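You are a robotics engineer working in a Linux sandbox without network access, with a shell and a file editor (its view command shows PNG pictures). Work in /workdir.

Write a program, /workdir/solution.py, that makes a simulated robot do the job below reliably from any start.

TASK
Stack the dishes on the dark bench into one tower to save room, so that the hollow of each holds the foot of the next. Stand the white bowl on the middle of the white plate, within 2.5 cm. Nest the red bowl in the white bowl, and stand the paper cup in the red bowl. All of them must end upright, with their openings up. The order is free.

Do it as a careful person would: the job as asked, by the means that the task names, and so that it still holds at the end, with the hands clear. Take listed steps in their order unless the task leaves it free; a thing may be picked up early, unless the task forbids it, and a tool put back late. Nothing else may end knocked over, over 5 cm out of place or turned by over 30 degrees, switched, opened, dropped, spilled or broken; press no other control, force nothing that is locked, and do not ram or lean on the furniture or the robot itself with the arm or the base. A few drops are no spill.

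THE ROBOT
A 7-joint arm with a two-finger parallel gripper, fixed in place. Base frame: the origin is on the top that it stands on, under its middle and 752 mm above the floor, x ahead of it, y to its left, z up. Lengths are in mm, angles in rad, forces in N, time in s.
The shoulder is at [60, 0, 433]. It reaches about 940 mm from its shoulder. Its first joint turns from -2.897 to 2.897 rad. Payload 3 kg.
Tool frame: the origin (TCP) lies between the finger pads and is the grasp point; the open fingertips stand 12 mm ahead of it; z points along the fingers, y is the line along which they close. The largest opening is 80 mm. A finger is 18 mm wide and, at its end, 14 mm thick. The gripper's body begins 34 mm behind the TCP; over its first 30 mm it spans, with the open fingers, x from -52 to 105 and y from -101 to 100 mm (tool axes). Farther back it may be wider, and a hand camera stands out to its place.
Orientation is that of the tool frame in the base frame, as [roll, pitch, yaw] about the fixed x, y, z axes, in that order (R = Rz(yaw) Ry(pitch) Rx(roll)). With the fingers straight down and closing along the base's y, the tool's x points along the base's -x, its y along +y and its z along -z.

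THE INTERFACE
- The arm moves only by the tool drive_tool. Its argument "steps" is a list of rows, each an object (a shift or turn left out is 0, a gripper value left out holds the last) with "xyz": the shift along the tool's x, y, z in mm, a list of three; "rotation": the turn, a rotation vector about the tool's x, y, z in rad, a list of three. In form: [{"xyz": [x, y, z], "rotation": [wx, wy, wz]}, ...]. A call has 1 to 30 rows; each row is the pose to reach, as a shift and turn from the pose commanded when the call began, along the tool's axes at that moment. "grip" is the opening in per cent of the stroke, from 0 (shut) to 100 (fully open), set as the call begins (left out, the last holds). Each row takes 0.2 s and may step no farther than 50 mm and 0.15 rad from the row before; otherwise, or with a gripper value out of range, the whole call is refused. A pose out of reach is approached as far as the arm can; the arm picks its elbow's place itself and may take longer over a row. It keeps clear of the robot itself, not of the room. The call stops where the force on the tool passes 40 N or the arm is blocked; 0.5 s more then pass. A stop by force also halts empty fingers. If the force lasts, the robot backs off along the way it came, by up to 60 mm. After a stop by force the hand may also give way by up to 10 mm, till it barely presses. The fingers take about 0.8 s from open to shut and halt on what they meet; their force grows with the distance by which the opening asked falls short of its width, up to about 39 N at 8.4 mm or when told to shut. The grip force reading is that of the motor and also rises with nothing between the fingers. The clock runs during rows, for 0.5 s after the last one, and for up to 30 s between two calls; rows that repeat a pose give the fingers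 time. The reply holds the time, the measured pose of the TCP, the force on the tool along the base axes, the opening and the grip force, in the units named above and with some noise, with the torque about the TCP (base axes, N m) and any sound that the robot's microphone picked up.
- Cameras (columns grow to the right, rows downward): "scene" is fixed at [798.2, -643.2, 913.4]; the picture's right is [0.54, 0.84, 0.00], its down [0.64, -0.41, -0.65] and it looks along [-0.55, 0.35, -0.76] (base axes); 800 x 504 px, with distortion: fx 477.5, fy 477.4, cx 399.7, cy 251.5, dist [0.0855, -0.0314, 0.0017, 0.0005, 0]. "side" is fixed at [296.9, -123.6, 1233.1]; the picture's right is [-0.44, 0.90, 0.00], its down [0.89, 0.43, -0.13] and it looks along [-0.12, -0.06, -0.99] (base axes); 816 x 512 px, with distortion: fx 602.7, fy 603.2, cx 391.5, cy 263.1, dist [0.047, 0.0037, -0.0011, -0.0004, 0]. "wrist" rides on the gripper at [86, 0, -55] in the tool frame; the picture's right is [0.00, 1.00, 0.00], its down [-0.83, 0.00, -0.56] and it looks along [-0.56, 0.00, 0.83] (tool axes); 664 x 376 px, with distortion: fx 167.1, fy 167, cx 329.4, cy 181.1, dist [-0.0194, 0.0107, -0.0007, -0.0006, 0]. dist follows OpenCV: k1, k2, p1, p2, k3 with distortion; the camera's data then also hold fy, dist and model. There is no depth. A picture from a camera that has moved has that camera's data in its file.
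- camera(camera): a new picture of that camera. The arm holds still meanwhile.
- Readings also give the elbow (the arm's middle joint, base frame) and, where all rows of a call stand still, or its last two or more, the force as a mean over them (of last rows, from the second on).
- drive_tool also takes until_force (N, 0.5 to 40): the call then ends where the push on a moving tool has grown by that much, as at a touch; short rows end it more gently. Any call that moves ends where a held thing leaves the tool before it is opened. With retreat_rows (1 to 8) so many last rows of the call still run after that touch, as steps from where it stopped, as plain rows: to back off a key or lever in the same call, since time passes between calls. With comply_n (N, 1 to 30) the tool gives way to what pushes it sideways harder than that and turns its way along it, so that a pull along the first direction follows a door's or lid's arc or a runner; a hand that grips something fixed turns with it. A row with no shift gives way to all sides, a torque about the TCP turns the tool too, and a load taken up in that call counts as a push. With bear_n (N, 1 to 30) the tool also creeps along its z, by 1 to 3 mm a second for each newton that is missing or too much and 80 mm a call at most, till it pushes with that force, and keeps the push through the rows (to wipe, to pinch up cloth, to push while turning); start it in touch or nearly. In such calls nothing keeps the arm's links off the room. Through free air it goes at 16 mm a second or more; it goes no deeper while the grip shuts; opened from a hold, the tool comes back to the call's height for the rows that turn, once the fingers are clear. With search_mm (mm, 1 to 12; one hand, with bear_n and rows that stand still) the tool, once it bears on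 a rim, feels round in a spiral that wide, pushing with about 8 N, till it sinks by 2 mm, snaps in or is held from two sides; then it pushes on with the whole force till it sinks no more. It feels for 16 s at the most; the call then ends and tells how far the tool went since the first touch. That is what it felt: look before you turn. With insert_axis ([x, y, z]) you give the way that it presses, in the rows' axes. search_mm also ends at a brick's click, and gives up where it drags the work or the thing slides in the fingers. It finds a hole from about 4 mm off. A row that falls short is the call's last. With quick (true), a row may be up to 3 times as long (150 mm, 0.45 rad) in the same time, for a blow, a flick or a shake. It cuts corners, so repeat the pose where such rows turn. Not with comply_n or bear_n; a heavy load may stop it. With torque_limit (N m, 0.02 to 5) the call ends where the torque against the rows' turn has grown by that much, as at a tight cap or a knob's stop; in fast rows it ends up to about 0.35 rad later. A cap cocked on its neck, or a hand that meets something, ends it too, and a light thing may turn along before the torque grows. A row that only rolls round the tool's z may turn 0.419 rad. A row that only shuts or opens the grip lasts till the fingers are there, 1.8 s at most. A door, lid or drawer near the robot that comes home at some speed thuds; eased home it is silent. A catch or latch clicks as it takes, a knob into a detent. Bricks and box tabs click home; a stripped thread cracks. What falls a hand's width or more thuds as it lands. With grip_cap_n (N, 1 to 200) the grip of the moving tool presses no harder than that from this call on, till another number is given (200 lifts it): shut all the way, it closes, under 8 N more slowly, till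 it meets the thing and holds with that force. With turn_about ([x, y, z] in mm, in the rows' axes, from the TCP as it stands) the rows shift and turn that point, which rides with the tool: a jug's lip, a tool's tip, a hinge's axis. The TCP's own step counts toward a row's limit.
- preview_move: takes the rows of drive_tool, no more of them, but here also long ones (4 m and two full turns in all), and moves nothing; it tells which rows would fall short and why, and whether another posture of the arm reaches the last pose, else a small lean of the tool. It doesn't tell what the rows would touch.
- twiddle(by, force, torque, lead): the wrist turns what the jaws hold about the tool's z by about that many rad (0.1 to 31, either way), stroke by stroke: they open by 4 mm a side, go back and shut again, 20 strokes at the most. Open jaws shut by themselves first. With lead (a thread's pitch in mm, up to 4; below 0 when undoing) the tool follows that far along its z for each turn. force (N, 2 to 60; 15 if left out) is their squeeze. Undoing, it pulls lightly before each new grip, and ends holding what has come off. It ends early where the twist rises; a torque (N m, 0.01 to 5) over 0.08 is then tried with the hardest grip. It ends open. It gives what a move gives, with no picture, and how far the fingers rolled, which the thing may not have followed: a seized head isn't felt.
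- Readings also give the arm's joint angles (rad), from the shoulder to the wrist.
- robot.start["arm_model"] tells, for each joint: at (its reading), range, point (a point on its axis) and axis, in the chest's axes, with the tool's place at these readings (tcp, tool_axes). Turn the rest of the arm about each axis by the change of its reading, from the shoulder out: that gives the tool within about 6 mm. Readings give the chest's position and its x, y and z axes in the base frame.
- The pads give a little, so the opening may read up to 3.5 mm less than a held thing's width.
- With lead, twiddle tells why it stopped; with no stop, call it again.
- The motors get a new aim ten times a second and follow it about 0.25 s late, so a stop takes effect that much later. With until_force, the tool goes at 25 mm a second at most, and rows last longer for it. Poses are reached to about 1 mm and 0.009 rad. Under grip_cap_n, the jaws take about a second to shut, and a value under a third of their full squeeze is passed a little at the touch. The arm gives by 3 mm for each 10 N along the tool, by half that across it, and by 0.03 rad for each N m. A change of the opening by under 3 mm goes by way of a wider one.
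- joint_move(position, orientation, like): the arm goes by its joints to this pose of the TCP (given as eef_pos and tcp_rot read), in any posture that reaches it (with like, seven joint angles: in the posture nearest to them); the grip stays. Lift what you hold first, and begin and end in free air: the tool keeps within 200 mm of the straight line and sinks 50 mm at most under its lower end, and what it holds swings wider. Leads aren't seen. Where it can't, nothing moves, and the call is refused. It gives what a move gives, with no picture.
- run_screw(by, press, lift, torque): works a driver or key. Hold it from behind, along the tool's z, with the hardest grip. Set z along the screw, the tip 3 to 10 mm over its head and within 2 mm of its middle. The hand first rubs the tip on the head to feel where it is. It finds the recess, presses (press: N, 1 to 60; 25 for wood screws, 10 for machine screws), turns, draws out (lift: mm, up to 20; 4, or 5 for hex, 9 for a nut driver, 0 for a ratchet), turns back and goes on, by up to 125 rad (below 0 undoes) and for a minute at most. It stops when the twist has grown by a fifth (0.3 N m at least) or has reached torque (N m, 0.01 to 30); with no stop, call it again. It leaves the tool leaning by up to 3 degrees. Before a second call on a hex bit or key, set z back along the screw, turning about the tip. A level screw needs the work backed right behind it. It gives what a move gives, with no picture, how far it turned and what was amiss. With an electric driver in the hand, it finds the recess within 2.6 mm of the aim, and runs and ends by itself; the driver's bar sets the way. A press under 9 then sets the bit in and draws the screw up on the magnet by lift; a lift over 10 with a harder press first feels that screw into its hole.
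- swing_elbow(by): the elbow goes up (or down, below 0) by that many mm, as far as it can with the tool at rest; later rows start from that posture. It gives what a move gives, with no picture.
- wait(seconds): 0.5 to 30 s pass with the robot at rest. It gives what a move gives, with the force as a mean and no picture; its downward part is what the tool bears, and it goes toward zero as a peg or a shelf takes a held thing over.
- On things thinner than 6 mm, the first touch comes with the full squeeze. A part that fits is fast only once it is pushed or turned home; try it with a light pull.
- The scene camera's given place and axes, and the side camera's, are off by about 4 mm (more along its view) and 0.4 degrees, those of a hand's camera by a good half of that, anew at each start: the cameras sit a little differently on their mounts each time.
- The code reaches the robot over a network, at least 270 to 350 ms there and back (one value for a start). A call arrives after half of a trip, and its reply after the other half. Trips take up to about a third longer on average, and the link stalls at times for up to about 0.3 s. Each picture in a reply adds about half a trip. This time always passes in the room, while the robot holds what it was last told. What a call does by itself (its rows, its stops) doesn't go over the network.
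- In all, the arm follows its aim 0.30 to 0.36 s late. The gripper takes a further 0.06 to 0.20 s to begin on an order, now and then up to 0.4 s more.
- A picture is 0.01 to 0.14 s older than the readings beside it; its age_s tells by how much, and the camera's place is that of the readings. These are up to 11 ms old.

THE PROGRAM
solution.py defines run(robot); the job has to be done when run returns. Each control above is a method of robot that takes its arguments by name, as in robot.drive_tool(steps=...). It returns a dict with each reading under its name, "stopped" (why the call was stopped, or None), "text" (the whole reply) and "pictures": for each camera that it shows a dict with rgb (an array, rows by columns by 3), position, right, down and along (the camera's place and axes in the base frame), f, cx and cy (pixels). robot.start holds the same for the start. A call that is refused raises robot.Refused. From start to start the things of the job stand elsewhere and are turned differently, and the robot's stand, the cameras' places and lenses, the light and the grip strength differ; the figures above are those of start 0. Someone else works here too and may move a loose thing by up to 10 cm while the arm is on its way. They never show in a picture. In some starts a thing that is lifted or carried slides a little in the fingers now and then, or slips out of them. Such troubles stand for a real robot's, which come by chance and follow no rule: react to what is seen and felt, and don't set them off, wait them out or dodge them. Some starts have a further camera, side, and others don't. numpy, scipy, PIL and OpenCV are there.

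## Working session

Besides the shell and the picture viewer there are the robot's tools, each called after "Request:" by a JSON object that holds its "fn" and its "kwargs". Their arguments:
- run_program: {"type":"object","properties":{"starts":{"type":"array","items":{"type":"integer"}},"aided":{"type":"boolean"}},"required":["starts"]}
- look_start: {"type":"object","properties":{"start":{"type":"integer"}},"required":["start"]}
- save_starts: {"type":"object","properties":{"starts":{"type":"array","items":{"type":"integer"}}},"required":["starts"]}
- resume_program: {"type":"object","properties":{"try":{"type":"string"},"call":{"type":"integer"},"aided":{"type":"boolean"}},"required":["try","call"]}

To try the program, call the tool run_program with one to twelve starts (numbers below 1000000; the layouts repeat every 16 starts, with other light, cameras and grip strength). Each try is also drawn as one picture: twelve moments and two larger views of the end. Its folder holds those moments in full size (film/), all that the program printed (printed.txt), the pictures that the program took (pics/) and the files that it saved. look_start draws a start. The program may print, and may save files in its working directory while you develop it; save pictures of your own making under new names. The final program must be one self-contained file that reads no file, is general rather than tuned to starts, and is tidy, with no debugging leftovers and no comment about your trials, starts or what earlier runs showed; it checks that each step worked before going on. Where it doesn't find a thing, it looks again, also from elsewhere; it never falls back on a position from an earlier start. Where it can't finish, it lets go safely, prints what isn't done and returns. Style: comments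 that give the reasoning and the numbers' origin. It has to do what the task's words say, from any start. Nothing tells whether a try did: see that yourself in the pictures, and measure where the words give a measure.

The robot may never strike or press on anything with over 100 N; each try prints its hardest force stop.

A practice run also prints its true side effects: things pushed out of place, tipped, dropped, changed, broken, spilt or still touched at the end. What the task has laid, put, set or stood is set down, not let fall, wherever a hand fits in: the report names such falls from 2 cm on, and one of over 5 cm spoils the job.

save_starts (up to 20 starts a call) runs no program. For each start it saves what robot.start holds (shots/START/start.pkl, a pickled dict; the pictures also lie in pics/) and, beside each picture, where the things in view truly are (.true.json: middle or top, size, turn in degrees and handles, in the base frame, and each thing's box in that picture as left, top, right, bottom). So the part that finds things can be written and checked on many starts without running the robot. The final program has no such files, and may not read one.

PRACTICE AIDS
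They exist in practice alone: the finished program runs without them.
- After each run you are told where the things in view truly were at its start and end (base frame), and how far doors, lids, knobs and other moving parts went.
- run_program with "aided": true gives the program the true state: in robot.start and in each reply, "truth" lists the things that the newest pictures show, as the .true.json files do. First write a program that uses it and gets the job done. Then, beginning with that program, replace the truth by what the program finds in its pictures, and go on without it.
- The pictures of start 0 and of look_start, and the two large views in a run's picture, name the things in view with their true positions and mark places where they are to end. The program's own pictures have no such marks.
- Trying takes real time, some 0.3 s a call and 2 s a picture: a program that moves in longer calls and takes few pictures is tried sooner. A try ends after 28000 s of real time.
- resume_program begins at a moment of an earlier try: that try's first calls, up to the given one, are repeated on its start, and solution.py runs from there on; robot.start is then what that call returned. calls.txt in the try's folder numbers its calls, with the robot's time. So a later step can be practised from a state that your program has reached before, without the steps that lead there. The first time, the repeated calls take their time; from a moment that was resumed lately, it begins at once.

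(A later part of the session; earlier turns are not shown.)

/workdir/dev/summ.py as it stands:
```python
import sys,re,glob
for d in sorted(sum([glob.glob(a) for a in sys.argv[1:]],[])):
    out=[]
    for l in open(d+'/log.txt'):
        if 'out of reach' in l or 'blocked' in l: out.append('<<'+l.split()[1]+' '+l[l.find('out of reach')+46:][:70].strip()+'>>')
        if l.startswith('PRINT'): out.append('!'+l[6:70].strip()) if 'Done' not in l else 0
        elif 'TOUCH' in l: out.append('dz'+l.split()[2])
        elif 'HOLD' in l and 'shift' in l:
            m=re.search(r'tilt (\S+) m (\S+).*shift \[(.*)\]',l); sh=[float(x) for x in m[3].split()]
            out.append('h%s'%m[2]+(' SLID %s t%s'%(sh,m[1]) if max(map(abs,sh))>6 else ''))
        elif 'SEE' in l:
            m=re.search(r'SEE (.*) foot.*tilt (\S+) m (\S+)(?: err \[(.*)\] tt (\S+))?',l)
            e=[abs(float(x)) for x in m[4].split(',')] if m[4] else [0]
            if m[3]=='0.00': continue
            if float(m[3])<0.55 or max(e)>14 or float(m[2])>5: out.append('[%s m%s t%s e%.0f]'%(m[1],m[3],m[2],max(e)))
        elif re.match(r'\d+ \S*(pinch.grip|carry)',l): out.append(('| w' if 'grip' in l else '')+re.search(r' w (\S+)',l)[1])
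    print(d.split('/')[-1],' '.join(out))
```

```bash
cd /workdir && awk '/DROP paper/{f=1} f' runs/017_start202/log.txt | grep -v best | cut -c1-250 | head -40; python dev/summ.py 'runs/017_*' | cut -c1-1500
```

```text
PRINT DROP paper cup 45
73 carry.grip 152.0 [335.3, -45.8, 226.0] F [-0.15, 0.05, 0.1] T [0.02, 0.02, -0.02] w 32.0 0.1 [-0.61, -0.25, 0.4, 2.93, 0.48, 0.74, 0.77]  
74 carry.grip 153.6 [335.3, -45.8, 226.0] F [0.08, -0.01, -0.04] T [0.02, 0.01, 0.0] w 0.1 29.7 [-0.61, -0.25, 0.4, 2.93, 0.48, 0.74, 0.77]  
PRINT Setback: the paper cup slipped out of the fingers.
75 let_go.release.grip 155.2 [335.2, -45.7, 227.0] F [0.18, 0.14, 0.02] T [0.02, 0.0, 0.03] w 24.0 0.0 [-0.61, -0.26, 0.4, 2.93, 0.48, 0.75, 0.77]  
76 let_go.release.withdraw 156.8 [343.5, -58.4, 268.1] F [-1.2, 0.6, -0.6] T [0.02, 0.01, -0.01] w 24.0 0.1 [-0.63, -0.37, 0.36, 2.88, 0.42, 0.91, 0.79]  
77 let_go.release.withdraw 158.2 [345.9, -58.5, 319.3] F [-0.8, 0.0, -0.3] T [-0.02, 0.0, -0.01] w 48.0 0.0 [-0.62, -0.51, 0.33, 2.83, 0.39, 1.1, 0.82]  
78 PIC scene
79 PIC side
80 PIC wrist
   SEE paper cup foot [259.7, -26.4, 31.2] tilt 33.2 m 0.79 err [-14.3, 0.1, -21.9] tt 37
81 advance.approach.travel 172.3 [338.8, 50.9, 319.3] F [-0.1, 0.2, -0.1] T [0.03, -0.02, -0.02] w 48.0 0.1 [-0.04, -0.53, 0.34, 2.85, -0.02, 1.06, -1.26]  
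82 advance.approach.travel 176.6 [268.1, 75.4, 268.2] F [-1.2, -0.4, -0.3] T [0.02, 0.03, 0.02] w 48.0 0.0 [1.4, -1.03, -1.04, 3.03, -1.06, 1.45, -1.0]  ["out of reach, approached as far as the arm can: row 9 (row 9: the arm would meet the robot's bo
83 advance.approach.travel.raise_elbow 177.8 [268.1, 75.5, 268.2] F [-0.4, -0.7, -0.1] T [-0.02, 0.02, 0.0] w 48.0 0.0 [1.41, -1.04, -1.05, 3.03, -1.07, 1.46, -1.0]  
84 PIC wrist
   SEE paper cup foot [261.4, -29.4, 37.8] tilt 33.2 m 0.76 err [-12.5, -2.6, -15.3] tt 37
85 advance.approach 180.3 [268.1, 75.5, 268.2] F [0.3, 1.0, -0.2] T [-0.04, -0.02, 0.0] w 48.0 0.0 [1.41, -1.04, -1.05, 3.03, -1.07, 1.46, -1.0]  ["out of reach, approached as far as the arm can: row 1 (row 1: the arm would meet the robot's body; sho
86 PIC wrist
   SEE paper cup foot [275.3, -26.0, 55.6] tilt 36.7 m 0.80 err [-1.2, 1.8, 0.5] tt 37
87 advance.approach.travel 184.7 [261.9, 92.3, 268.0] F [-0.7, -0.2, 0.6] T [0.0, 0.01, 0.02] w 48.0 0.0 [1.54, -1.0, -1.03, 3.03, -1.09, 1.49, -1.19]  ["out of reach, approached as far as the arm can: row 5 (row 5: the arm would meet the robot's bod
88 PIC wrist
   SEE paper cup foot [273.4, -27.7, 54.7] tilt 36.6 m 0.84 err [-2.6, 1.1, -0.4] tt 37
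89 advance.approach 186.9 [262.0, 92.5, 267.9] F [0.0, 0.0, -0.4] T [0.0, -0.03, -0.02] w 48.0 0.1 [1.54, -1.0, -1.03, 3.03, -1.09, 1.48, -1.19]  ["out of reach, approached as far as the arm can: row 1 (row 1: the arm would meet the robot's body; sho
90 PIC wrist
   SEE paper cup foot [273.4, -27.6, 54.7] tilt 36.6 m 0.84 err [-2.5, 1.1, -0.3] tt 37
91 advance.pinch 188.8 [262.0, 92.5, 267.9] F [-0.9, -0.3, 0.4] T [0.02, -0.02, 0.02] w 48.0 0.1 [1.54, -1.0, -1.03, 3.03, -1.09, 1.48, -1.19]  ["out of reach, approached as far as the arm can: row 1 (row 1: the arm would meet the robot's body; short
PRINT Setback: a finger met something at the paper cup.
92 advance.approach.travel 191.4 [261.3, 94.4, 267.9] F [1.1, -0.6, 0.1] T [-0.02, 0.02, -0.01] w 48.0 0.0 [1.56, -1.0, -1.03, 3.03, -1.09, 1.49, -1.22]  ["out of reach, approached as far as the arm can: row 2 (row 2: the arm would meet the robot's b
93 advance.approach.travel.raise_elbow 192.7 [261.2, 94.5, 268.0] F [-1.4, 0.8, 0.2] T [-0.02, 0.01, -0.02] w 48.0 0.1 [1.55, -0.98, -1.02, 3.03, -1.08, 1.47, -1.22]  
94 PIC wrist
   SEE paper cup foot [273.5, -27.5, 54.9] tilt 36.5 m 0.84 err [-2.4, 1.1, -0.1] tt 37
95 advance.approach 194.6 [261.2, 94.4, 268.0] F [-0.1, -0.2, -0.6] T [0.0, 0.0, 0.01] w 48.0 0.0 [1.55, -0.98, -1.02, 3.03, -1.08, 1.47, -1.22]  ["out of reach, approached as far as the arm can: row 1 (row 1: the arm would meet the robot's body; sho
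96 PIC wrist
   SEE paper cup foot [273.6, -27.4, 55.0] tilt 36.5 m 0.84 err [-2.2, 1.2, 0.1] tt 37
97 advance.pinch 196.6 [261.2, 94.4, 268.0] F [0.5, -0.8, 1.1] T [0.01, 0.02, 0.0] w 48.0 0.0 [1.55, -0.98, -1.02, 3.03, -1.08, 1.47, -1.22]  ["out of reach, approached as far as the arm can: row 1 (row 1: the arm would meet the robot's body; short b
PRINT Setback: a finger met something at the paper cup.
98 advance.approach.travel 198.6 [261.2, 94.3, 267.9] F [-0.1, -0.1, -0.7] T [-0.01, -0.03, -0.01] w 48.0 0.1 [1.56, -0.99, -1.03, 3.03, -1.09, 1.48, -1.22]  ["out of reach, approached as far as the arm can: row 1 (row 1: the arm would meet the robot
99 advance.approach.travel.raise_elbow 199.9 [261.2, 94.5, 268.0] F [-0.7, 0.2, 1.0] T [-0.06, -0.03, -0.01] w 48.0 0.1 [1.55, -0.98, -1.02, 3.03, -1.08, 1.47, -1.22]  
100 PIC wrist
   SEE paper cup foot [273.5, -27.5, 55.0] tilt 36.5 m 0.85 err [-2.4, 1.1, 0.0] tt 37
017_start200 [plate m0.99 t0.0 e14] [white bowl m0.94 t0.0 e16] | w10.7 10.7 !DROP white bowl 0 | w31.6 | w0.3 !Setback: the white bowl slipped out of the fingers. | w11.2 11.1 h0.70 dz1.7 | w11.3 11.3 !DROP red bowl 12 | w32.2 | w0.3 !Setback: the red bowl slipped out of the fingers. | w10.8 10.9 h0.89 dz0.5 | w4.7 4.6 !DROP paper cup 100 | w31.7 | w0.2 !Setback: the paper cup slipped out of the fingers. [paper cup m0.77 t23.5 e5] !Setback: the paper cup isn't where it was. [paper cup m0.80 t27.6 e4] !Setback: the paper cup isn't where it was. [paper cup m0.80 t31.0 e6] !Setback: the paper cup isn't where it was. [paper cup m0.75 t34.6 e11] !Setback: the paper cup isn't where it was. [paper cup m0.78 t25.3 e5] [paper cup m0.54 t29.0 e27] [paper cup m0.54 t32.5 e50] !Setback: the paper cup isn't where it was. [paper cup m0.81 t46.1 e37] !Setback: the paper cup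 isn't where it was. [paper cup m0.87 t46.5 e24] !Setback: the paper cup isn't where it was. [paper cup m0.89 t46.6 e20] [paper cup m0.56 t30.2 e112] !Setback: the paper cup isn't where it was. [paper cup m0.77 t32.4 e13] !Setback: the paper cup isn't where it was. [paper cup m0.77 t24.1 e6] !Setback: the paper cup isn't where it was. [paper cup m0.80 t28.2 e3] !Setback: the paper cup isn't where it was. [paper cup m0.80 t31.1 e5] !Setback: the paper cup isn't where it was. [paper cup m0.80 t34.3 e11] [paper cup m0.57 t39.3 e33] !Setback: the paper cup isn't where it was. [paper cup m0.76 t34.4 e7] !Setback: the paper cu
017_start201 | w11.3 11.3 !DROP white bowl 0 | w32.4 | w0.0 !Setback: the white bowl slipped out of the fingers. | w11.3 11.3 h0.76 dz1.4 | w10.9 10.9 !DROP red bowl 0 | w31.9 | w0.0 !Setback: the red bowl slipped out of the fingers. | w10.9 10.9 h0.85 dz1.8 | w2.4 2.4 !DROP paper cup 70 | w31.3 | w0.0 !Setback: the paper cup slipped out of the fingers. [paper cup m0.65 t34.2 e38] [paper cup m0.57 t2.6 e28] [paper cup m0.51 t0.0 e27] !Setback: the paper cup isn't where it was. [paper cup m0.70 t15.3 e36] [paper cup m0.58 t17.1 e42] [paper cup m0.68 t27.7 e35] [paper cup m0.65 t35.3 e15] [paper cup m0.51 t48.7 e8] | w3.5 3.5 h0.74 SLID [-8.6, 60.2, -27.5] t37.3 !Setback: the red bowl isn't where it was. 3.4 h0.71 SLID [10.3, 10.2, -0.7] t7.1 dz10.7 [paper cup m0.85 t0.0 e42] [paper cup m0.87 t0.0 e40] !Setback: the paper cup doesn't keep still. | w4.4 <<advance.let_go.carry.carry : row 16 (row 16: joint 6, 7 at its end (1 is at the shoulder); short>> 4.4 <<advance.let_go.release.withdraw : row 3 (row 3: joint 6, 7 at its end (1 is at the shoulder); short by>> <<advance.let_go.release.withdraw : row 1 (row 1: joint 6, 7 at its end (1 is at the shoulder); short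 by>> <<survey.travel : row 1 (row 1: joint 6, 7 at its end (1 is at the shoulder); short by>> <<survey.travel : row 2 (row 2: joint 6, 7 at its end (1 is at the shoulder); short by>> <<survey.travel : row 1 (row 1: joint 6, 7 at its end (1 is at the shoulder); short by>> !Nowhere to be seen: paper cup !Not done: not stack
017_start202 [plate m0.96 t0.0 e17] [red bowl m0.89 t0.0 e15] [paper cup m0.88 t0.0 e17] | w11.2 9.8 !DROP white bowl 70 | w32.1 | w0.0 !Setback: the white bowl slipped out of the fingers. | w11.3 11.4 h0.83 dz0.9 | w10.4 10.5 !DROP red bowl 12 | w31.7 | w0.0 !Setback: the red bowl slipped out of the fingers. | w3.0 3.0 h0.85 dz0.6 | w4.2 2.7 !DROP paper cup 45 | w32.0 | w0.1 !Setback: the paper cup slipped out of the fingers. [paper cup m0.79 t33.2 e22] <<advance.approach.travel : row 9 (row 9: the arm would meet the robot's body; short by 11.0 mm>> [paper cup m0.76 t33.2 e15] <<advance.approach : row 1 (row 1: the arm would meet the robot's body; short by 17.0 mm>> [paper cup m0.80 t36.7 e2] <<advance.approach.travel : row 5 (row 5: the arm would meet the robot's body; short by 4.0 mm a>> [paper cup m0.84 t36.6 e3] <<advance.approach : row 1 (row 1: the arm would meet the robot's body; short by 25.0 mm>> [paper cup m0.84 t36.6 e2] <<advance.pinch : row 1 (row 1: the arm would meet the robot's body; short by 10.0 mm>> !Setback: a finger met something at the paper cup. <<advance.approach.travel : row 2 (row 2: the arm would meet the robot's body; short by 8.0 mm a>> [paper cup m0.84 t36.5 e2] <<advance.approach : row 1 (row 1: the arm would meet the robot's body; short by 26.0 mm>> [paper cup m0.84 t36.5 e2] <<advance.pinch : row 1 (row 1: the arm would meet the robot's body; short by 9.0 mm a>> !Setback: a finger met something at the paper cup. <<advance.approach.travel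 : ro
017_start203 | w10.5 10.5 !DROP white bowl 0 | w32.3 | w0.0 !Setback: the white bowl slipped out of the fingers. <<survey.travel : row 7 (row 7: the arm would meet the robot's body; short by 16.0 mm>> [white bowl m0.68 t4.3 e53] [white bowl m0.65 t3.2 e30] [white bowl m0.77 t3.7 e40] !Setback: the white bowl doesn't keep still. [white bowl m0.73 t46.8 e52] [white bowl m0.72 t4.9 e36] | w9.7 9.7 h0.72 dz-2.2 | w9.8 9.8 !DROP red bowl 25 | w31.5 | w0.0 !Setback: the red bowl slipped out of the fingers. [red bowl m0.92 t7.3 e2] [red bowl m0.94 t8.5 e5] [red bowl m0.97 t8.8 e4] | w11.1 11.1 h0.83 dz6.6 | w4.3 3.8 !DROP paper cup 25 | w32.2 | w0.3 !Setback: the paper cup slipped out of the fingers. [paper cup m0.90 t32.5 e3] [paper cup m0.73 t35.4 e4] [paper cup m0.76 t32.9 e4] | w4.1 4.1 h0.82 dz-0.6
017_start204 | w10.2 10.1 !DROP white bowl 45 | w31.9 | w0.0 !Setback: the white bowl slipped out of the fingers. | w10.0 10.0 h0.72 dz0.5 | w11.2 11.2 !DROP red bowl 45 | w32.3 | w0.0 !Setback: the red bowl slipped out of the fingers. [red bowl m0.89 t9.8 e4] [red bowl m0.89 t9.3 e2] [red bowl m0.96 t9.0 e1] | w11.3 11.3 h0.87 dz5.9 | w3.7 3.7 !DROP paper cup 12 | w31.7 | w0.2 !Setback: the paper cup slipped out of the fingers. [paper cup m0.81 t0.0 e61] [paper cup m0.82 t11.7 e10] [paper cup m0.70 t22.8 e23] [paper cup m0.87 t11.2 e9] !Setback: the paper cup doesn't keep still. | w3.7 3.5 h0.78 dz-2.7
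017_start205 | w11.6 11.6 !DROP white bowl 100 | w31.8 | w0.1 !Setback: the white bowl slipped out of the fingers. [white bowl m0.76 t12.7 e9] [white bowl m0.72 t0.6 e22] [white bowl m0.59 t3.5 e58] [white bowl m0.87 t14.9 e2] [white bowl m0.63 t10.4 e5] [white bowl m0.76 t16.2 e4] | w11.4 11.5 h0.81 dz0.7 | w10.5 10.6 10.6 !DROP red bowl 70 | w32.4 | w0.0 !Setback: the red bowl slipped out of the fingers. [red bowl m0.92 t11.9 e5] [red bowl m0.92 t11.5 e6] [red bowl m0.94 t11.2 e5] | w11.5 11.4 h0.77 dz5.0 | w2.7 2.6 !DROP paper cup 0 | w31.6 | w0.2 !Setback: the paper cup slipped out of the fingers. [paper cup m0.82 t6.9 e5] | w3.0 2.9 h0.82 dz2.4
017_start206 | w11.5 11.5 !DROP white bowl 0 | w31.4 | w0.0 !Setback: the white bowl slipped out of the fingers. | w11.2 11.2 h0.66 dz1.7 | w11.2 10.6 !DROP red bowl 25 | w31.6 | w0.0 !Setback: the red bowl slipped out of the fingers. | w11.2 11.3 h0.89 dz1.9 | w3.9 3.9 !DROP paper cup 70 | w32.0 | w0.1 !Setback: the paper cup slipped out of the fingers. [paper cup m0.79 t0.0 e42] [paper cup m0.52 t39.2 e33] [paper cup m0.62 t36.2 e44] <<advance.approach.travel : row 23 (row 23: the arm is stretched; short by 7.0 mm and 0.07 rad)'>> [paper cup m0.72 t34.2 e106] [paper cup m0.60 t26.4 e13] !Setback: the paper cup doesn't keep still. [paper cup m0.62 t28.5 e46] !Setback: the paper cup isn't where it was. [paper cup m0.86 t29.7 e45] [paper cup m0.68 t19.9 e32] [paper cup m0.57 t41.9 e27] [paper cup m0.67 t47.7 e22] [paper cup m0.91 t31.2 e51] [paper cup m0.56 t28.7 e49] !Setback: the paper cup doesn't keep still. [paper cup m0.76 t34.5 e50] [paper cup m0.52 t23.6 e52] [paper cup m0.63 t20.8 e29] [paper cup m0.77 t27.4 e34] !Setback: the paper cup isn't where it was. [paper cup m0.76 t28.8 e30] [paper cup m0.53 t28.2 e36] !Setback: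 the paper cup isn't where it was. [paper cup m0.81 t24.0 e31] [paper cup m0.60 t23.4 e34] [paper cup m0.51 t15.1 e22] [paper cup m0.63 t28.0 e16] [paper cup m0.58 t21.8 e39] !Setback: the paper cup isn't where it was. [paper cup m0.86 t33.1 e16] [paper cup m0.61 t34.8 e15] [paper cup m0.56 t33.4 e14] | w4.2 4.2 h0.90 SLID [33.3, -0.1, -15.9] t20.8 [red
017_start207 [plate m0.89 t0.0 e15] | w9.9 9.9 !DROP white bowl 70 | w32.1 | w0.0 !Setback: the white bowl slipped out of the fingers. | w10.0 9.9 h0.80 dz1.5 | w10.0 10.0 !DROP red bowl 45 | w32.0 | w0.0 !Setback: the red bowl slipped out of the fingers. | w4.1 3.1 h0.79 dz3.0 | w2.7 2.7 !DROP paper cup 25 | w31.5 | w0.2 !Setback: the paper cup slipped out of the fingers. [paper cup m0.87 t30.4 e19] [paper cup m0.65 t5.2 e8] [paper cup m0.84 t9.0 e10] | w3.1 3.1 h0.87 [red bowl m0.49 t0.0 e4] dz-2.9 [paper cup m0.52 t0.0 e0]
017_start208 | w10.8 10.7 !DROP white bowl 70 | w32.0 | w0.0 !Setback: the white bowl slipped out of the fingers. [white bowl m0.87 t9.7 e5] [white bowl m0.81 t10.4 e6] [white bowl m0.78 t10.6 e5] | w9.9 9.8 h0.88 dz1.5 | w12.0 9.1 !DROP red bowl 70 | w32.2 | w0.0 !Setback: the red bowl slipped out of the fingers. [red bowl m0.90 t24.2 e7] [red bowl m0.89 t23.3 e4] [red bowl m0.91 t23.2 e4] | w9.6 3.3 3.3 h0.75 SLID [-0.0, 6.0, 17.9] t5.0 !Setback: the red bowl slipped out of the fingers. [red bowl m0.91 t11.0 e6] [red bowl m0.90 t11.0 e4] [red bowl m0.90 t11.6 e4] | w10.0 10.0 h0.86 dz9.4 | w3.2 3.0 !DROP paper cup 0 | w32.1 | w0.3 !Setback: the paper cup slipped out of the fingers. [paper cup m0.82 t0.0 e38] [paper cup m0.76 t12.5 e13] [paper cup m0.85 t10.2 e6] | w4.9 4.9 h0.83 dz1.2
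017_start209 | w10.0 10.0 !DROP white bowl 25 | w32.0 | w0.2 !Setback: the white bowl slipped out of the fingers. | w11.2 11.2 h0.80 dz-0.2 | w11.4 11.4 !DROP red bowl 25 | w31.6 | w0.0 !Setback: the red bowl slipped out of the fingers. [red bowl m0.94 t12.4 e2] [red bowl m0.92 t12.1 e3] [red bowl m0.94 t12.2 e3] | w11.0 11.5 h0.91 dz7.6 [paper cup m0.81 t5.6 e5] | w4.0 3.8 !DROP paper cup 0 | w32.0 | w0.3 !Setback: the paper cup slipped out of the fingers. [paper cup m0.88 t9.9 e9] [paper cup m0.79 t5.9 e8] | w3.3 2.6 h0.69 dz-1.7
017_start210 | w10.8 10.8 !DROP white bowl 12 | w31.8 | w0.0 !Setback: the white bowl slipped out of the fingers. | w10.5 10.5 h0.72 dz1.4 | w10.1 10.1 !DROP red bowl 45 | w32.2 | w0.0 !Setback: the red bowl slipped out of the fingers. [red bowl m0.88 t6.6 e10] [red bowl m0.89 t6.1 e2] [red bowl m0.88 t6.2 e1] | w11.6 11.6 h0.85 dz4.9 | w4.2 4.1 !DROP paper cup 0 | w32.0 | w0.0 !Setback: the paper cup slipped out of the fingers. [paper cup m0.88 t10.8 e8] [paper cup m0.83 t6.1 e4] | w4.3 4.3 h0.78 dz-1.5
017_start211 | w11.6 11.5 !DROP white bowl 100 | w31.5 | w0.0 !Setback: the white bowl slipped out of the fingers. [white bowl m0.84 t13.3 e0] [white bowl m0.79 t14.9 e4] [white bowl m0.80 t14.7 e4] | w10.4 10.3 h0.80 dz1.7 | w11.7 11.7 !DROP red bowl 0 | w31.6 | w0.1 !Setback: the red bowl slipped out of the fingers. | w9.0 9.0 h0.90 dz-0.9 | w3.8 3.9 !DROP paper cup 12 | w31.8 | w0.0 !Setback: the paper cup slipped out of the fingers. [paper cup m0.88 t11.7 e6] | w4.4 4.4 h0.78 dz-1.5
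```

```bash
cd /workdir; ls dev runs; cat dev/mk.sh; wc -l dev/p_*.py; cat dev/p_head.py dev/p_kin.py
```

```text
dev:
a_glob.py
aided.py
common.py
data.py
final.py
glob.pkl
lib.py
logsheet.py
ls.py
m_scene_0.png
m_scene_1.png
m_scene_2.png
m_scene_3.png
m_side_0.png
m_side_1.png
m_side_2.png
m_side_3.png
m_side_all.png
m_wrist_0.png
m_wrist_1.png
m_wrist_2.png
m_wrist_3.png
m_wrist_all.png
mk.sh
mont.py
moved.py
old_job.py
old_vis.py
p_dev.py
p_head.py
p_job.py
p_kin.py
p_vis.py
s.png
sheet.py
summ.py
summ.sh
t1.py
t2.py
t3.py
t_col.py
t_glob.py
t_map.py
t_plan.py
t_prof.py
vis0.py
x_drop.py
x_hold.py
x_hold2.py
x_hold3.py
x_pinch.py
zoom.png

runs:
003_start6
004_start10
004_start6
004_start8
005_start0
005_start1
005_start2
005_start3
005_start4
005_start5
005_start6
005_start7
006_start1
007_start0
007_start11
007_start12
007_start13
007_start14
007_start15
007_start18
007_start24
007_start26
007_start4
007_start6
007_start9
008_start32
008_start33
008_start34
008_start42
009_start35
009_start36
009_start37
009_start38
009_start39
009_start40
009_start41
009_start43
009_start44
009_start45
009_start46
009_start47
010_start1
010_start9
011_start36
011_start39
011_start44
011_start45
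011_start47
011_start48
011_start50
011_start56
011_start57
011_start58
011_start62
011_start64
012_start39
012_start44
012_start45
012_start47
012_start48
012_start56
012_start58
012_start64
013_start39
013_start44
013_start45
013_start47
013_start48
013_start56
013_start58
013_start64
014_start47
015_start100
015_start101
015_start102
015_start103
015_start104
015_start105
015_start106
015_start107
015_start108
015_start109
015_start110
015_start111
016_start112
016_start113
016_start114
016_start115
016_start117
016_start121
016_start122
016_start124
016_start125
016_start127
016_start138
016_start140
017_start200
017_start201
017_start202
017_start203
017_start204
017_start205
017_start206
017_start207
017_start208
017_start209
017_start210
017_start211
cd /workdir/dev
cat p_head.py p_vis.py p_kin.py p_job.py > final.py
if [ "$1" = final ]; then cp final.py ../solution.py; else cat final.py p_dev.py $1 > ../solution.py; fi
python -m py_compile ../solution.py && wc -l ../solution.py
   47 dev/p_dev.py
  135 dev/p_head.py
  454 dev/p_job.py
  164 dev/p_kin.py
  282 dev/p_vis.py
 1082 total
"""Stack a white bowl, a red bowl and a paper cup on a plate.

Each dish is a known surface of revolution. Its pose is found by fitting its outline to the
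edges in a picture: roughly in the fixed cameras, exactly in the wrist camera. All dishes are
wider than the jaws open, so each is pinched at its rim, one finger inside and one outside.
Lengths are in mm, angles in rad, forces in N, and poses in the base frame.
"""
from contextlib import suppress
from dataclasses import dataclass, field, replace
from itertools import product

import cv2
import numpy as np
from scipy.spatial.transform import Rotation

UP = np.array([0.0, 0.0, 1.0])


def unit(v):
    return v / (np.linalg.norm(v, axis=-1, keepdims=True) + 1e-9)


def dot(a, b):
    return np.einsum("...i,...i->...", a, b)


def turn(rotvec):
    return Rotation.from_rotvec(rotvec).as_matrix()


def rotvec(matrix):
    return Rotation.from_matrix(matrix).as_rotvec()


def apart(a, b):
    """Distance as seen from above."""
    return np.linalg.norm(a[..., :2] - b[..., :2], axis=-1)


# ---------------------------------------------------------------------------- the dishes

@dataclass(frozen=True)
class Shape:
    wall: tuple          # (radius, height) points of the outer wall, from the foot to the rim
    lip: float           # half the thickness of the rounded rim
    ring: tuple = None   # (radius, height) of the dark crease round the inner floor
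    tinted: tuple = None  # the heights between which the outer wall is red or brown

    @property
    def radius(self):
        return self.wall[-1][0]

    @property
    def height(self):
        return self.wall[-1][1]

    def radius_at(self, height):
        radii, heights = np.transpose(self.wall)
        return np.interp(height, heights, radii, left=-1.0)


PLATE, WHITE, RED, CUP = "plate", "white bowl", "red bowl", "paper cup"
TOWER = (PLATE, WHITE, RED, CUP)
BOWL_WALL = ((32, 0), (33, 5), (44, 12), (56, 24), (65.5, 38), (71.5, 53), (75, 68))
SHAPES = {
    PLATE: Shape(((70, 0), (120, 26)), 2.0),
    WHITE: Shape(BOWL_WALL, 2.0, ring=(31, 11)),
    RED: Shape(BOWL_WALL, 2.0, ring=(31, 11), tinted=(0, 68)),
    CUP: Shape(((30.5, 0), (43.5, 109), (45, 112)), 1.5, tinted=(20, 90)),
}


@dataclass(frozen=True)
class Dish:
    name: str
    foot: np.ndarray                                     # the middle of its underside
    axis: np.ndarray = field(default_factory=UP.copy)    # from the foot to the opening
    match: float = 0.0                                   # 0..1, how well a picture bore it out

    @property
    def shape(self):
        return SHAPES[self.name]

    @property
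    def middle(self):
        return self.foot + self.axis * self.shape.height / 2

    @property
    def rim(self):
        return self.foot + self.axis * self.shape.height

    @property
    def tilt(self):
        return np.arccos(np.clip(self.axis[2], -1, 1))

    def moved(self, shift, spin=np.eye(3)):
        """The dish turned about its middle, then shifted."""
        axis = spin @ self.axis
        return replace(self, foot=self.middle + shift - axis * self.shape.height / 2, axis=axis)

    def steadied(self):
        """The dish taken as upright, if its tilt is within the error of measuring (3 degrees)."""
        return self if self.tilt > 0.055 else replace(self, foot=self.rim - self.shape.height * UP, axis=UP)

    def outline(self, eye, count):
        return [part[0] for part in outlines(self.shape, self.foot[None], self.axis[None], eye, count)]

    def surface(self, heights, inset=0.0):
        """Points round the wall at these heights, and the level outward direction at each."""
        across = unit(np.cross(self.axis, [0.6, 0.8, 0.01]))
        out = turn(np.outer(np.arange(24) * np.pi / 12, self.axis)) @ across
        heights = np.asarray(heights, float)[:, None, None]
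        points = self.foot + heights * self.axis + (self.shape.radius_at(heights) - inset) * out
        return points, np.broadcast_to(out, points.shape)

    def off_rim(self, points, eye):
        """By how far the lines of sight through these points miss this dish's rim."""
        ray = unit(points - eye)
        crossing = eye - self.rim + ray * ((self.rim - eye) @ self.axis / (ray @ self.axis + 1e-9))[..., None]
        foreshortening = np.linalg.norm(np.cross(unit(crossing), ray), axis=-1)
        return abs(np.linalg.norm(crossing, axis=-1) - self.shape.radius) * foreshortening

    def hides(self, points, eye, margin=0.0):
        """Which lines of sight cross this dish's wall, made wider and higher by the margin."""
        shape = self.shape
        ray = unit(eye - points)
        bound = np.hypot(shape.radius, shape.height / 2) + margin
        along = np.maximum(dot(self.middle - points, ray)[..., None] + np.linspace(-bound, bound, 28), 0)
        local = (points - self.foot)[..., None, :] + along[..., None] * ray[..., None, :]
        height = local @ self.axis
        radius = np.sqrt(np.maximum(dot(local, local) - height ** 2, 0))
        inside = radius < shape.radius_at(height) + margin
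        below_rim = (height[..., 1:] + height[..., :-1]) / 2 < shape.height + margin
        return ((inside[..., 1:] != inside[..., :-1]) & below_rim).any(-1)



# ---------------------------------------------------------------------------- the arm

COLUMN = np.array([60.0, 0.0, 0.0])   # under the shoulder: the first joint turns about this point


def bearing(points):
    return np.arctan2(points[..., 1] - COLUMN[1], points[..., 0] - COLUMN[0])


def downward(headings):
    """Tool axes with the fingers straight down and the camera looking along each heading."""
    return turn(np.multiply.outer(headings, UP)) @ np.diag([-1.0, 1.0, -1.0])


def righting(direction):
    """The shortest turn that brings a direction to point up."""
    return turn(unit(np.cross(direction, UP)) * np.arccos(np.clip(direction[..., 2:], -1, 1)))


def swing_and_lean(place, axes):
    """A tool's orientation as its heading beyond the arm's bearing, and a lean after that.

    The last joint stands at about minus the swing, so the swing is wrapped round the middle
    of that joint's range (-0.8), and two swings are joined by a turn that the wrist can make.
    """
    level = righting(-axes[..., 2]) @ axes
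    swing = np.arctan2(-level[..., 1, 0], -level[..., 0, 0]) - bearing(place)
    return (swing - 0.8 + np.pi) % (2 * np.pi) + 0.8 - np.pi, rotvec(np.swapaxes(level, -1, -2) @ axes)


class Kinematics:
    """The arm model that the robot supplies, for many postures at once."""

    def __init__(self, start):
        model, chest = start["arm_model"], np.array(start["chest position"])
        self.at, self.range = np.array(model["at"]), np.array(model["range"])
        self.points, self.axes = model["point"] + chest, unit(np.array(model["axis"]))
        self.tcp, self.tool = model["tcp"] + chest, turn(rotvec(np.transpose(model["tool_axes"])))
        self.range[3, 0] = 0.47   # at this angle the elbow is straight

    def forward(self, joints):
        """The tool's place and axes, and each joint's point and axis."""
        spin, shift = np.tile(np.eye(3), (len(joints), 1, 1)), np.zeros((len(joints), 3))
        points, axes = [], []
        for j in range(7):
            points.append(spin @ self.points[j] + shift)
            axes.append(spin @ self.axes[j])
            step = turn(axes[-1] * (joints[:, [j]] - self.at[j]))
            spin, shift = step @ spin, dot(step, (shift - points[-1])[:, None]) + points[-1]
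        return spin @ self.tcp + shift, spin @ self.tool, np.stack(points, 1), np.stack(axes, 1)

    def solve(self, places, axes):
        """Elbow-up postures for tool poses, and their strain: 0 if reached well within all limits."""
        joints = np.tile([0, 0.5, 0, 2.0, 0, 0.6, 0], (len(places), 1))
        joints[:, 0], joints[:, 6] = bearing(places), -swing_and_lean(places, axes)[0]
        for _ in range(25):   # damped least squares, with 300 mm weighed as one radian
            place, tool, points, hinges = self.forward(joints)
            miss = np.hstack([(places - place) / 300, rotvec(axes @ np.swapaxes(tool, 1, 2))])
            slopes = np.concatenate([np.cross(hinges, place[:, None] - points) / 300, hinges], 2)
            slopes[:, 2] = 0   # the third joint stays put, which keeps the elbow up
            change = (slopes @ np.linalg.solve(np.swapaxes(slopes, 1, 2) @ slopes + 1e-3 * np.eye(6), miss[..., None]))[..., 0]
            joints += change / np.maximum(1, abs(change).max(1, keepdims=True) / 0.4)
            joints[:, 3] = np.maximum(joints[:, 3], 0.5)
        spare = np.minimum(joints - self.range[:, 0], self.range[:, 1] - joints)
        return joints, 3 * (np.maximum(1 - spare / 0.4, 0) ** 2).sum(1) + 300 * np.linalg.norm(miss, axis=1)

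    def balls(self, joints, place, axes, opening, from_hand):
        """Rows of (x, y, z, radius) that roughly fill the robot, to tell what it hides."""
        hand = [(0, side * (opening / 2 + y), z, radius) for side in (-1, 1)
                for y, z, radius in ((6, 4, 12), (9, -8, 13), (17, -20, 14), (24, -32, 16))]
        if not from_hand:
            hand += [(0, y, -65, 40) for y in (-70, -25, 25, 70)] + [(85, 0, -55, 25)]
        balls = np.array(hand, float)
        balls[:, :3] = place + balls[:, :3] @ axes.T
        if from_hand:
            return balls
        points = self.forward(joints[None])[2][0]
        chain = [points[0] * [1, 1, 0.3], points[0], points[2], points[3], points[4], points[6] - 107 * axes[:, 2], points[6]]
        links = np.vstack([np.linspace(a, b, 8) for a, b in zip(chain, chain[1:])])
        return np.vstack([balls, np.column_stack([links, np.full(len(links), 58.0)])])


def route(start, end, keep_out):
    """Points along the straight way, bent outward where it would come near the robot's column."""
    share = np.linspace(0, 1, 500)[:, None]
    path = start + share * (end - start)
    (from_angle, to_angle), (from_radius, to_radius) = bearing(np.array([start, end])), apart(np.array([start, end]), COLUMN)
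    angles, radii = bearing(path), apart(path, COLUMN)
    if abs(to_angle - from_angle) > 2.6:   # the straight way leads through or behind the column
        angles = from_angle + share[:, 0] * (to_angle - from_angle)
        radii = np.maximum(from_radius - 300 * abs(angles - from_angle), to_radius - 300 * abs(angles - to_angle))
    # An end that lies inside the keep-out circle is left on a spiral.
    spiral = np.minimum(from_radius + 400 * abs(angles - from_angle), to_radius + 400 * abs(angles - to_angle))
    radii = np.maximum(radii, np.minimum(keep_out, spiral))
    path[:, :2] = COLUMN[:2] + radii[:, None] * np.column_stack([np.cos(angles), np.sin(angles)])
    return path


class Arm:
    """The robot's controls and readings, in the base frame."""

    def __init__(self, robot):
        self.robot = robot
        self.kinematics = Kinematics(robot.start)
        self.cameras = sorted(robot.start["pictures"])
        self.eye_error = np.zeros(3)   # by how much the wrist camera's given place is off
        self.note(robot.start)

    def note(self, reply):
        self.place, self.joints = np.array(reply["eef_pos"], float), np.array(reply["joint angles"])
        self.axes = Rotation.from_euler("xyz", reply["tcp_rot"]).as_matrix()
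        self.opening, self.stopped = reply["width"], reply["stopped"]

    def view(self, camera):
        picture, on_hand = self.robot.camera(camera=camera)["pictures"][camera], camera == "wrist"
        picture = {**picture, "position": picture["position"] - self.eye_error * on_hand}
        return View(picture, self.kinematics.balls(self.joints, self.place, self.axes, self.opening, on_hand), on_hand)

    def follow(self, places, axes, **options):
        """Drive through these poses, one a row, until something stops the arm."""
        for first in range(0, len(places), 30):
            rows = [{"xyz": ((place - self.place) @ self.axes).tolist(), "rotation": rotvec(self.axes.T @ tool).tolist()}
                    for place, tool in zip(places[first:first + 30], axes[first:first + 30])]
            self.note(self.robot.drive_tool(steps=rows, **options))
            if self.stopped:
                break

    def line(self, place, axes=None, step=30.0, **options):
        spin = np.zeros(3) if axes is None else rotvec(self.axes.T @ axes)
        count = np.ceil(max(1, np.linalg.norm(place - self.place) / step, np.linalg.norm(spin) / 0.1))
        share = np.arange(1, count + 1)[:, None] / count
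        self.follow(self.place + share * (place - self.place), self.axes @ turn(share * spin), **options)

    def grip(self, percent):
        self.line(self.place, grip=percent)

    def turning(self, path, axes):
        """Tool axes along a path, from the present to the given ones, the way the wrist can go."""
        swing, lean = swing_and_lean(path[[0, -1]], np.array([self.axes, axes]))
        share = np.linspace(0, 1, len(path))
        return downward(bearing(path) + swing[0] + share * (swing[1] - swing[0])) @ turn(lean[0] + np.outer(share, lean[1] - lean[0]))

    def sweep(self, places, tools, end, step, **options):
        """Go straight to a dense row of poses, through them, and straight on to an end."""
        places = np.vstack([np.linspace(self.place, places[0], 100), places, np.linspace(places[-1], end, 100)])
        tools = np.pad(tools, ((100, 100), (0, 0), (0, 0)), mode="edge")
        # Rows of at most one step and 0.1 rad, shorter at both ends so that nothing is jerked.
        rows = np.maximum(np.linalg.norm(np.diff(places, axis=0), axis=1) / step,
                          np.linalg.norm(rotvec(np.swapaxes(tools[:-1], 1, 2) @ tools[1:]), axis=1) / 0.1)
        rows = np.cumsum(np.r_[0, rows])
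        count = np.arange(int(rows[-1]) + 3) + 1
        progress = np.cumsum(np.minimum(np.minimum(count, count[::-1]), 3))
        chosen = np.interp(progress / progress[-1] * rows[-1], rows, np.arange(len(rows))).round().astype(int)
        self.follow(places[chosen], tools[chosen], **options)

    def raise_elbow(self):
        """Straight moves let the elbow drift sideways, where it would limit the next ones."""
        if abs(self.joints[2]) > 0.4:
            like = self.kinematics.solve(self.place[None], self.axes[None])[0][0]
            with suppress(self.robot.Refused):   # the present posture then has to do
                self.note(self.robot.joint_move(position=self.place.tolist(), like=like.tolist(),
                                                orientation=Rotation.from_matrix(self.axes).as_euler("xyz").tolist()))
```

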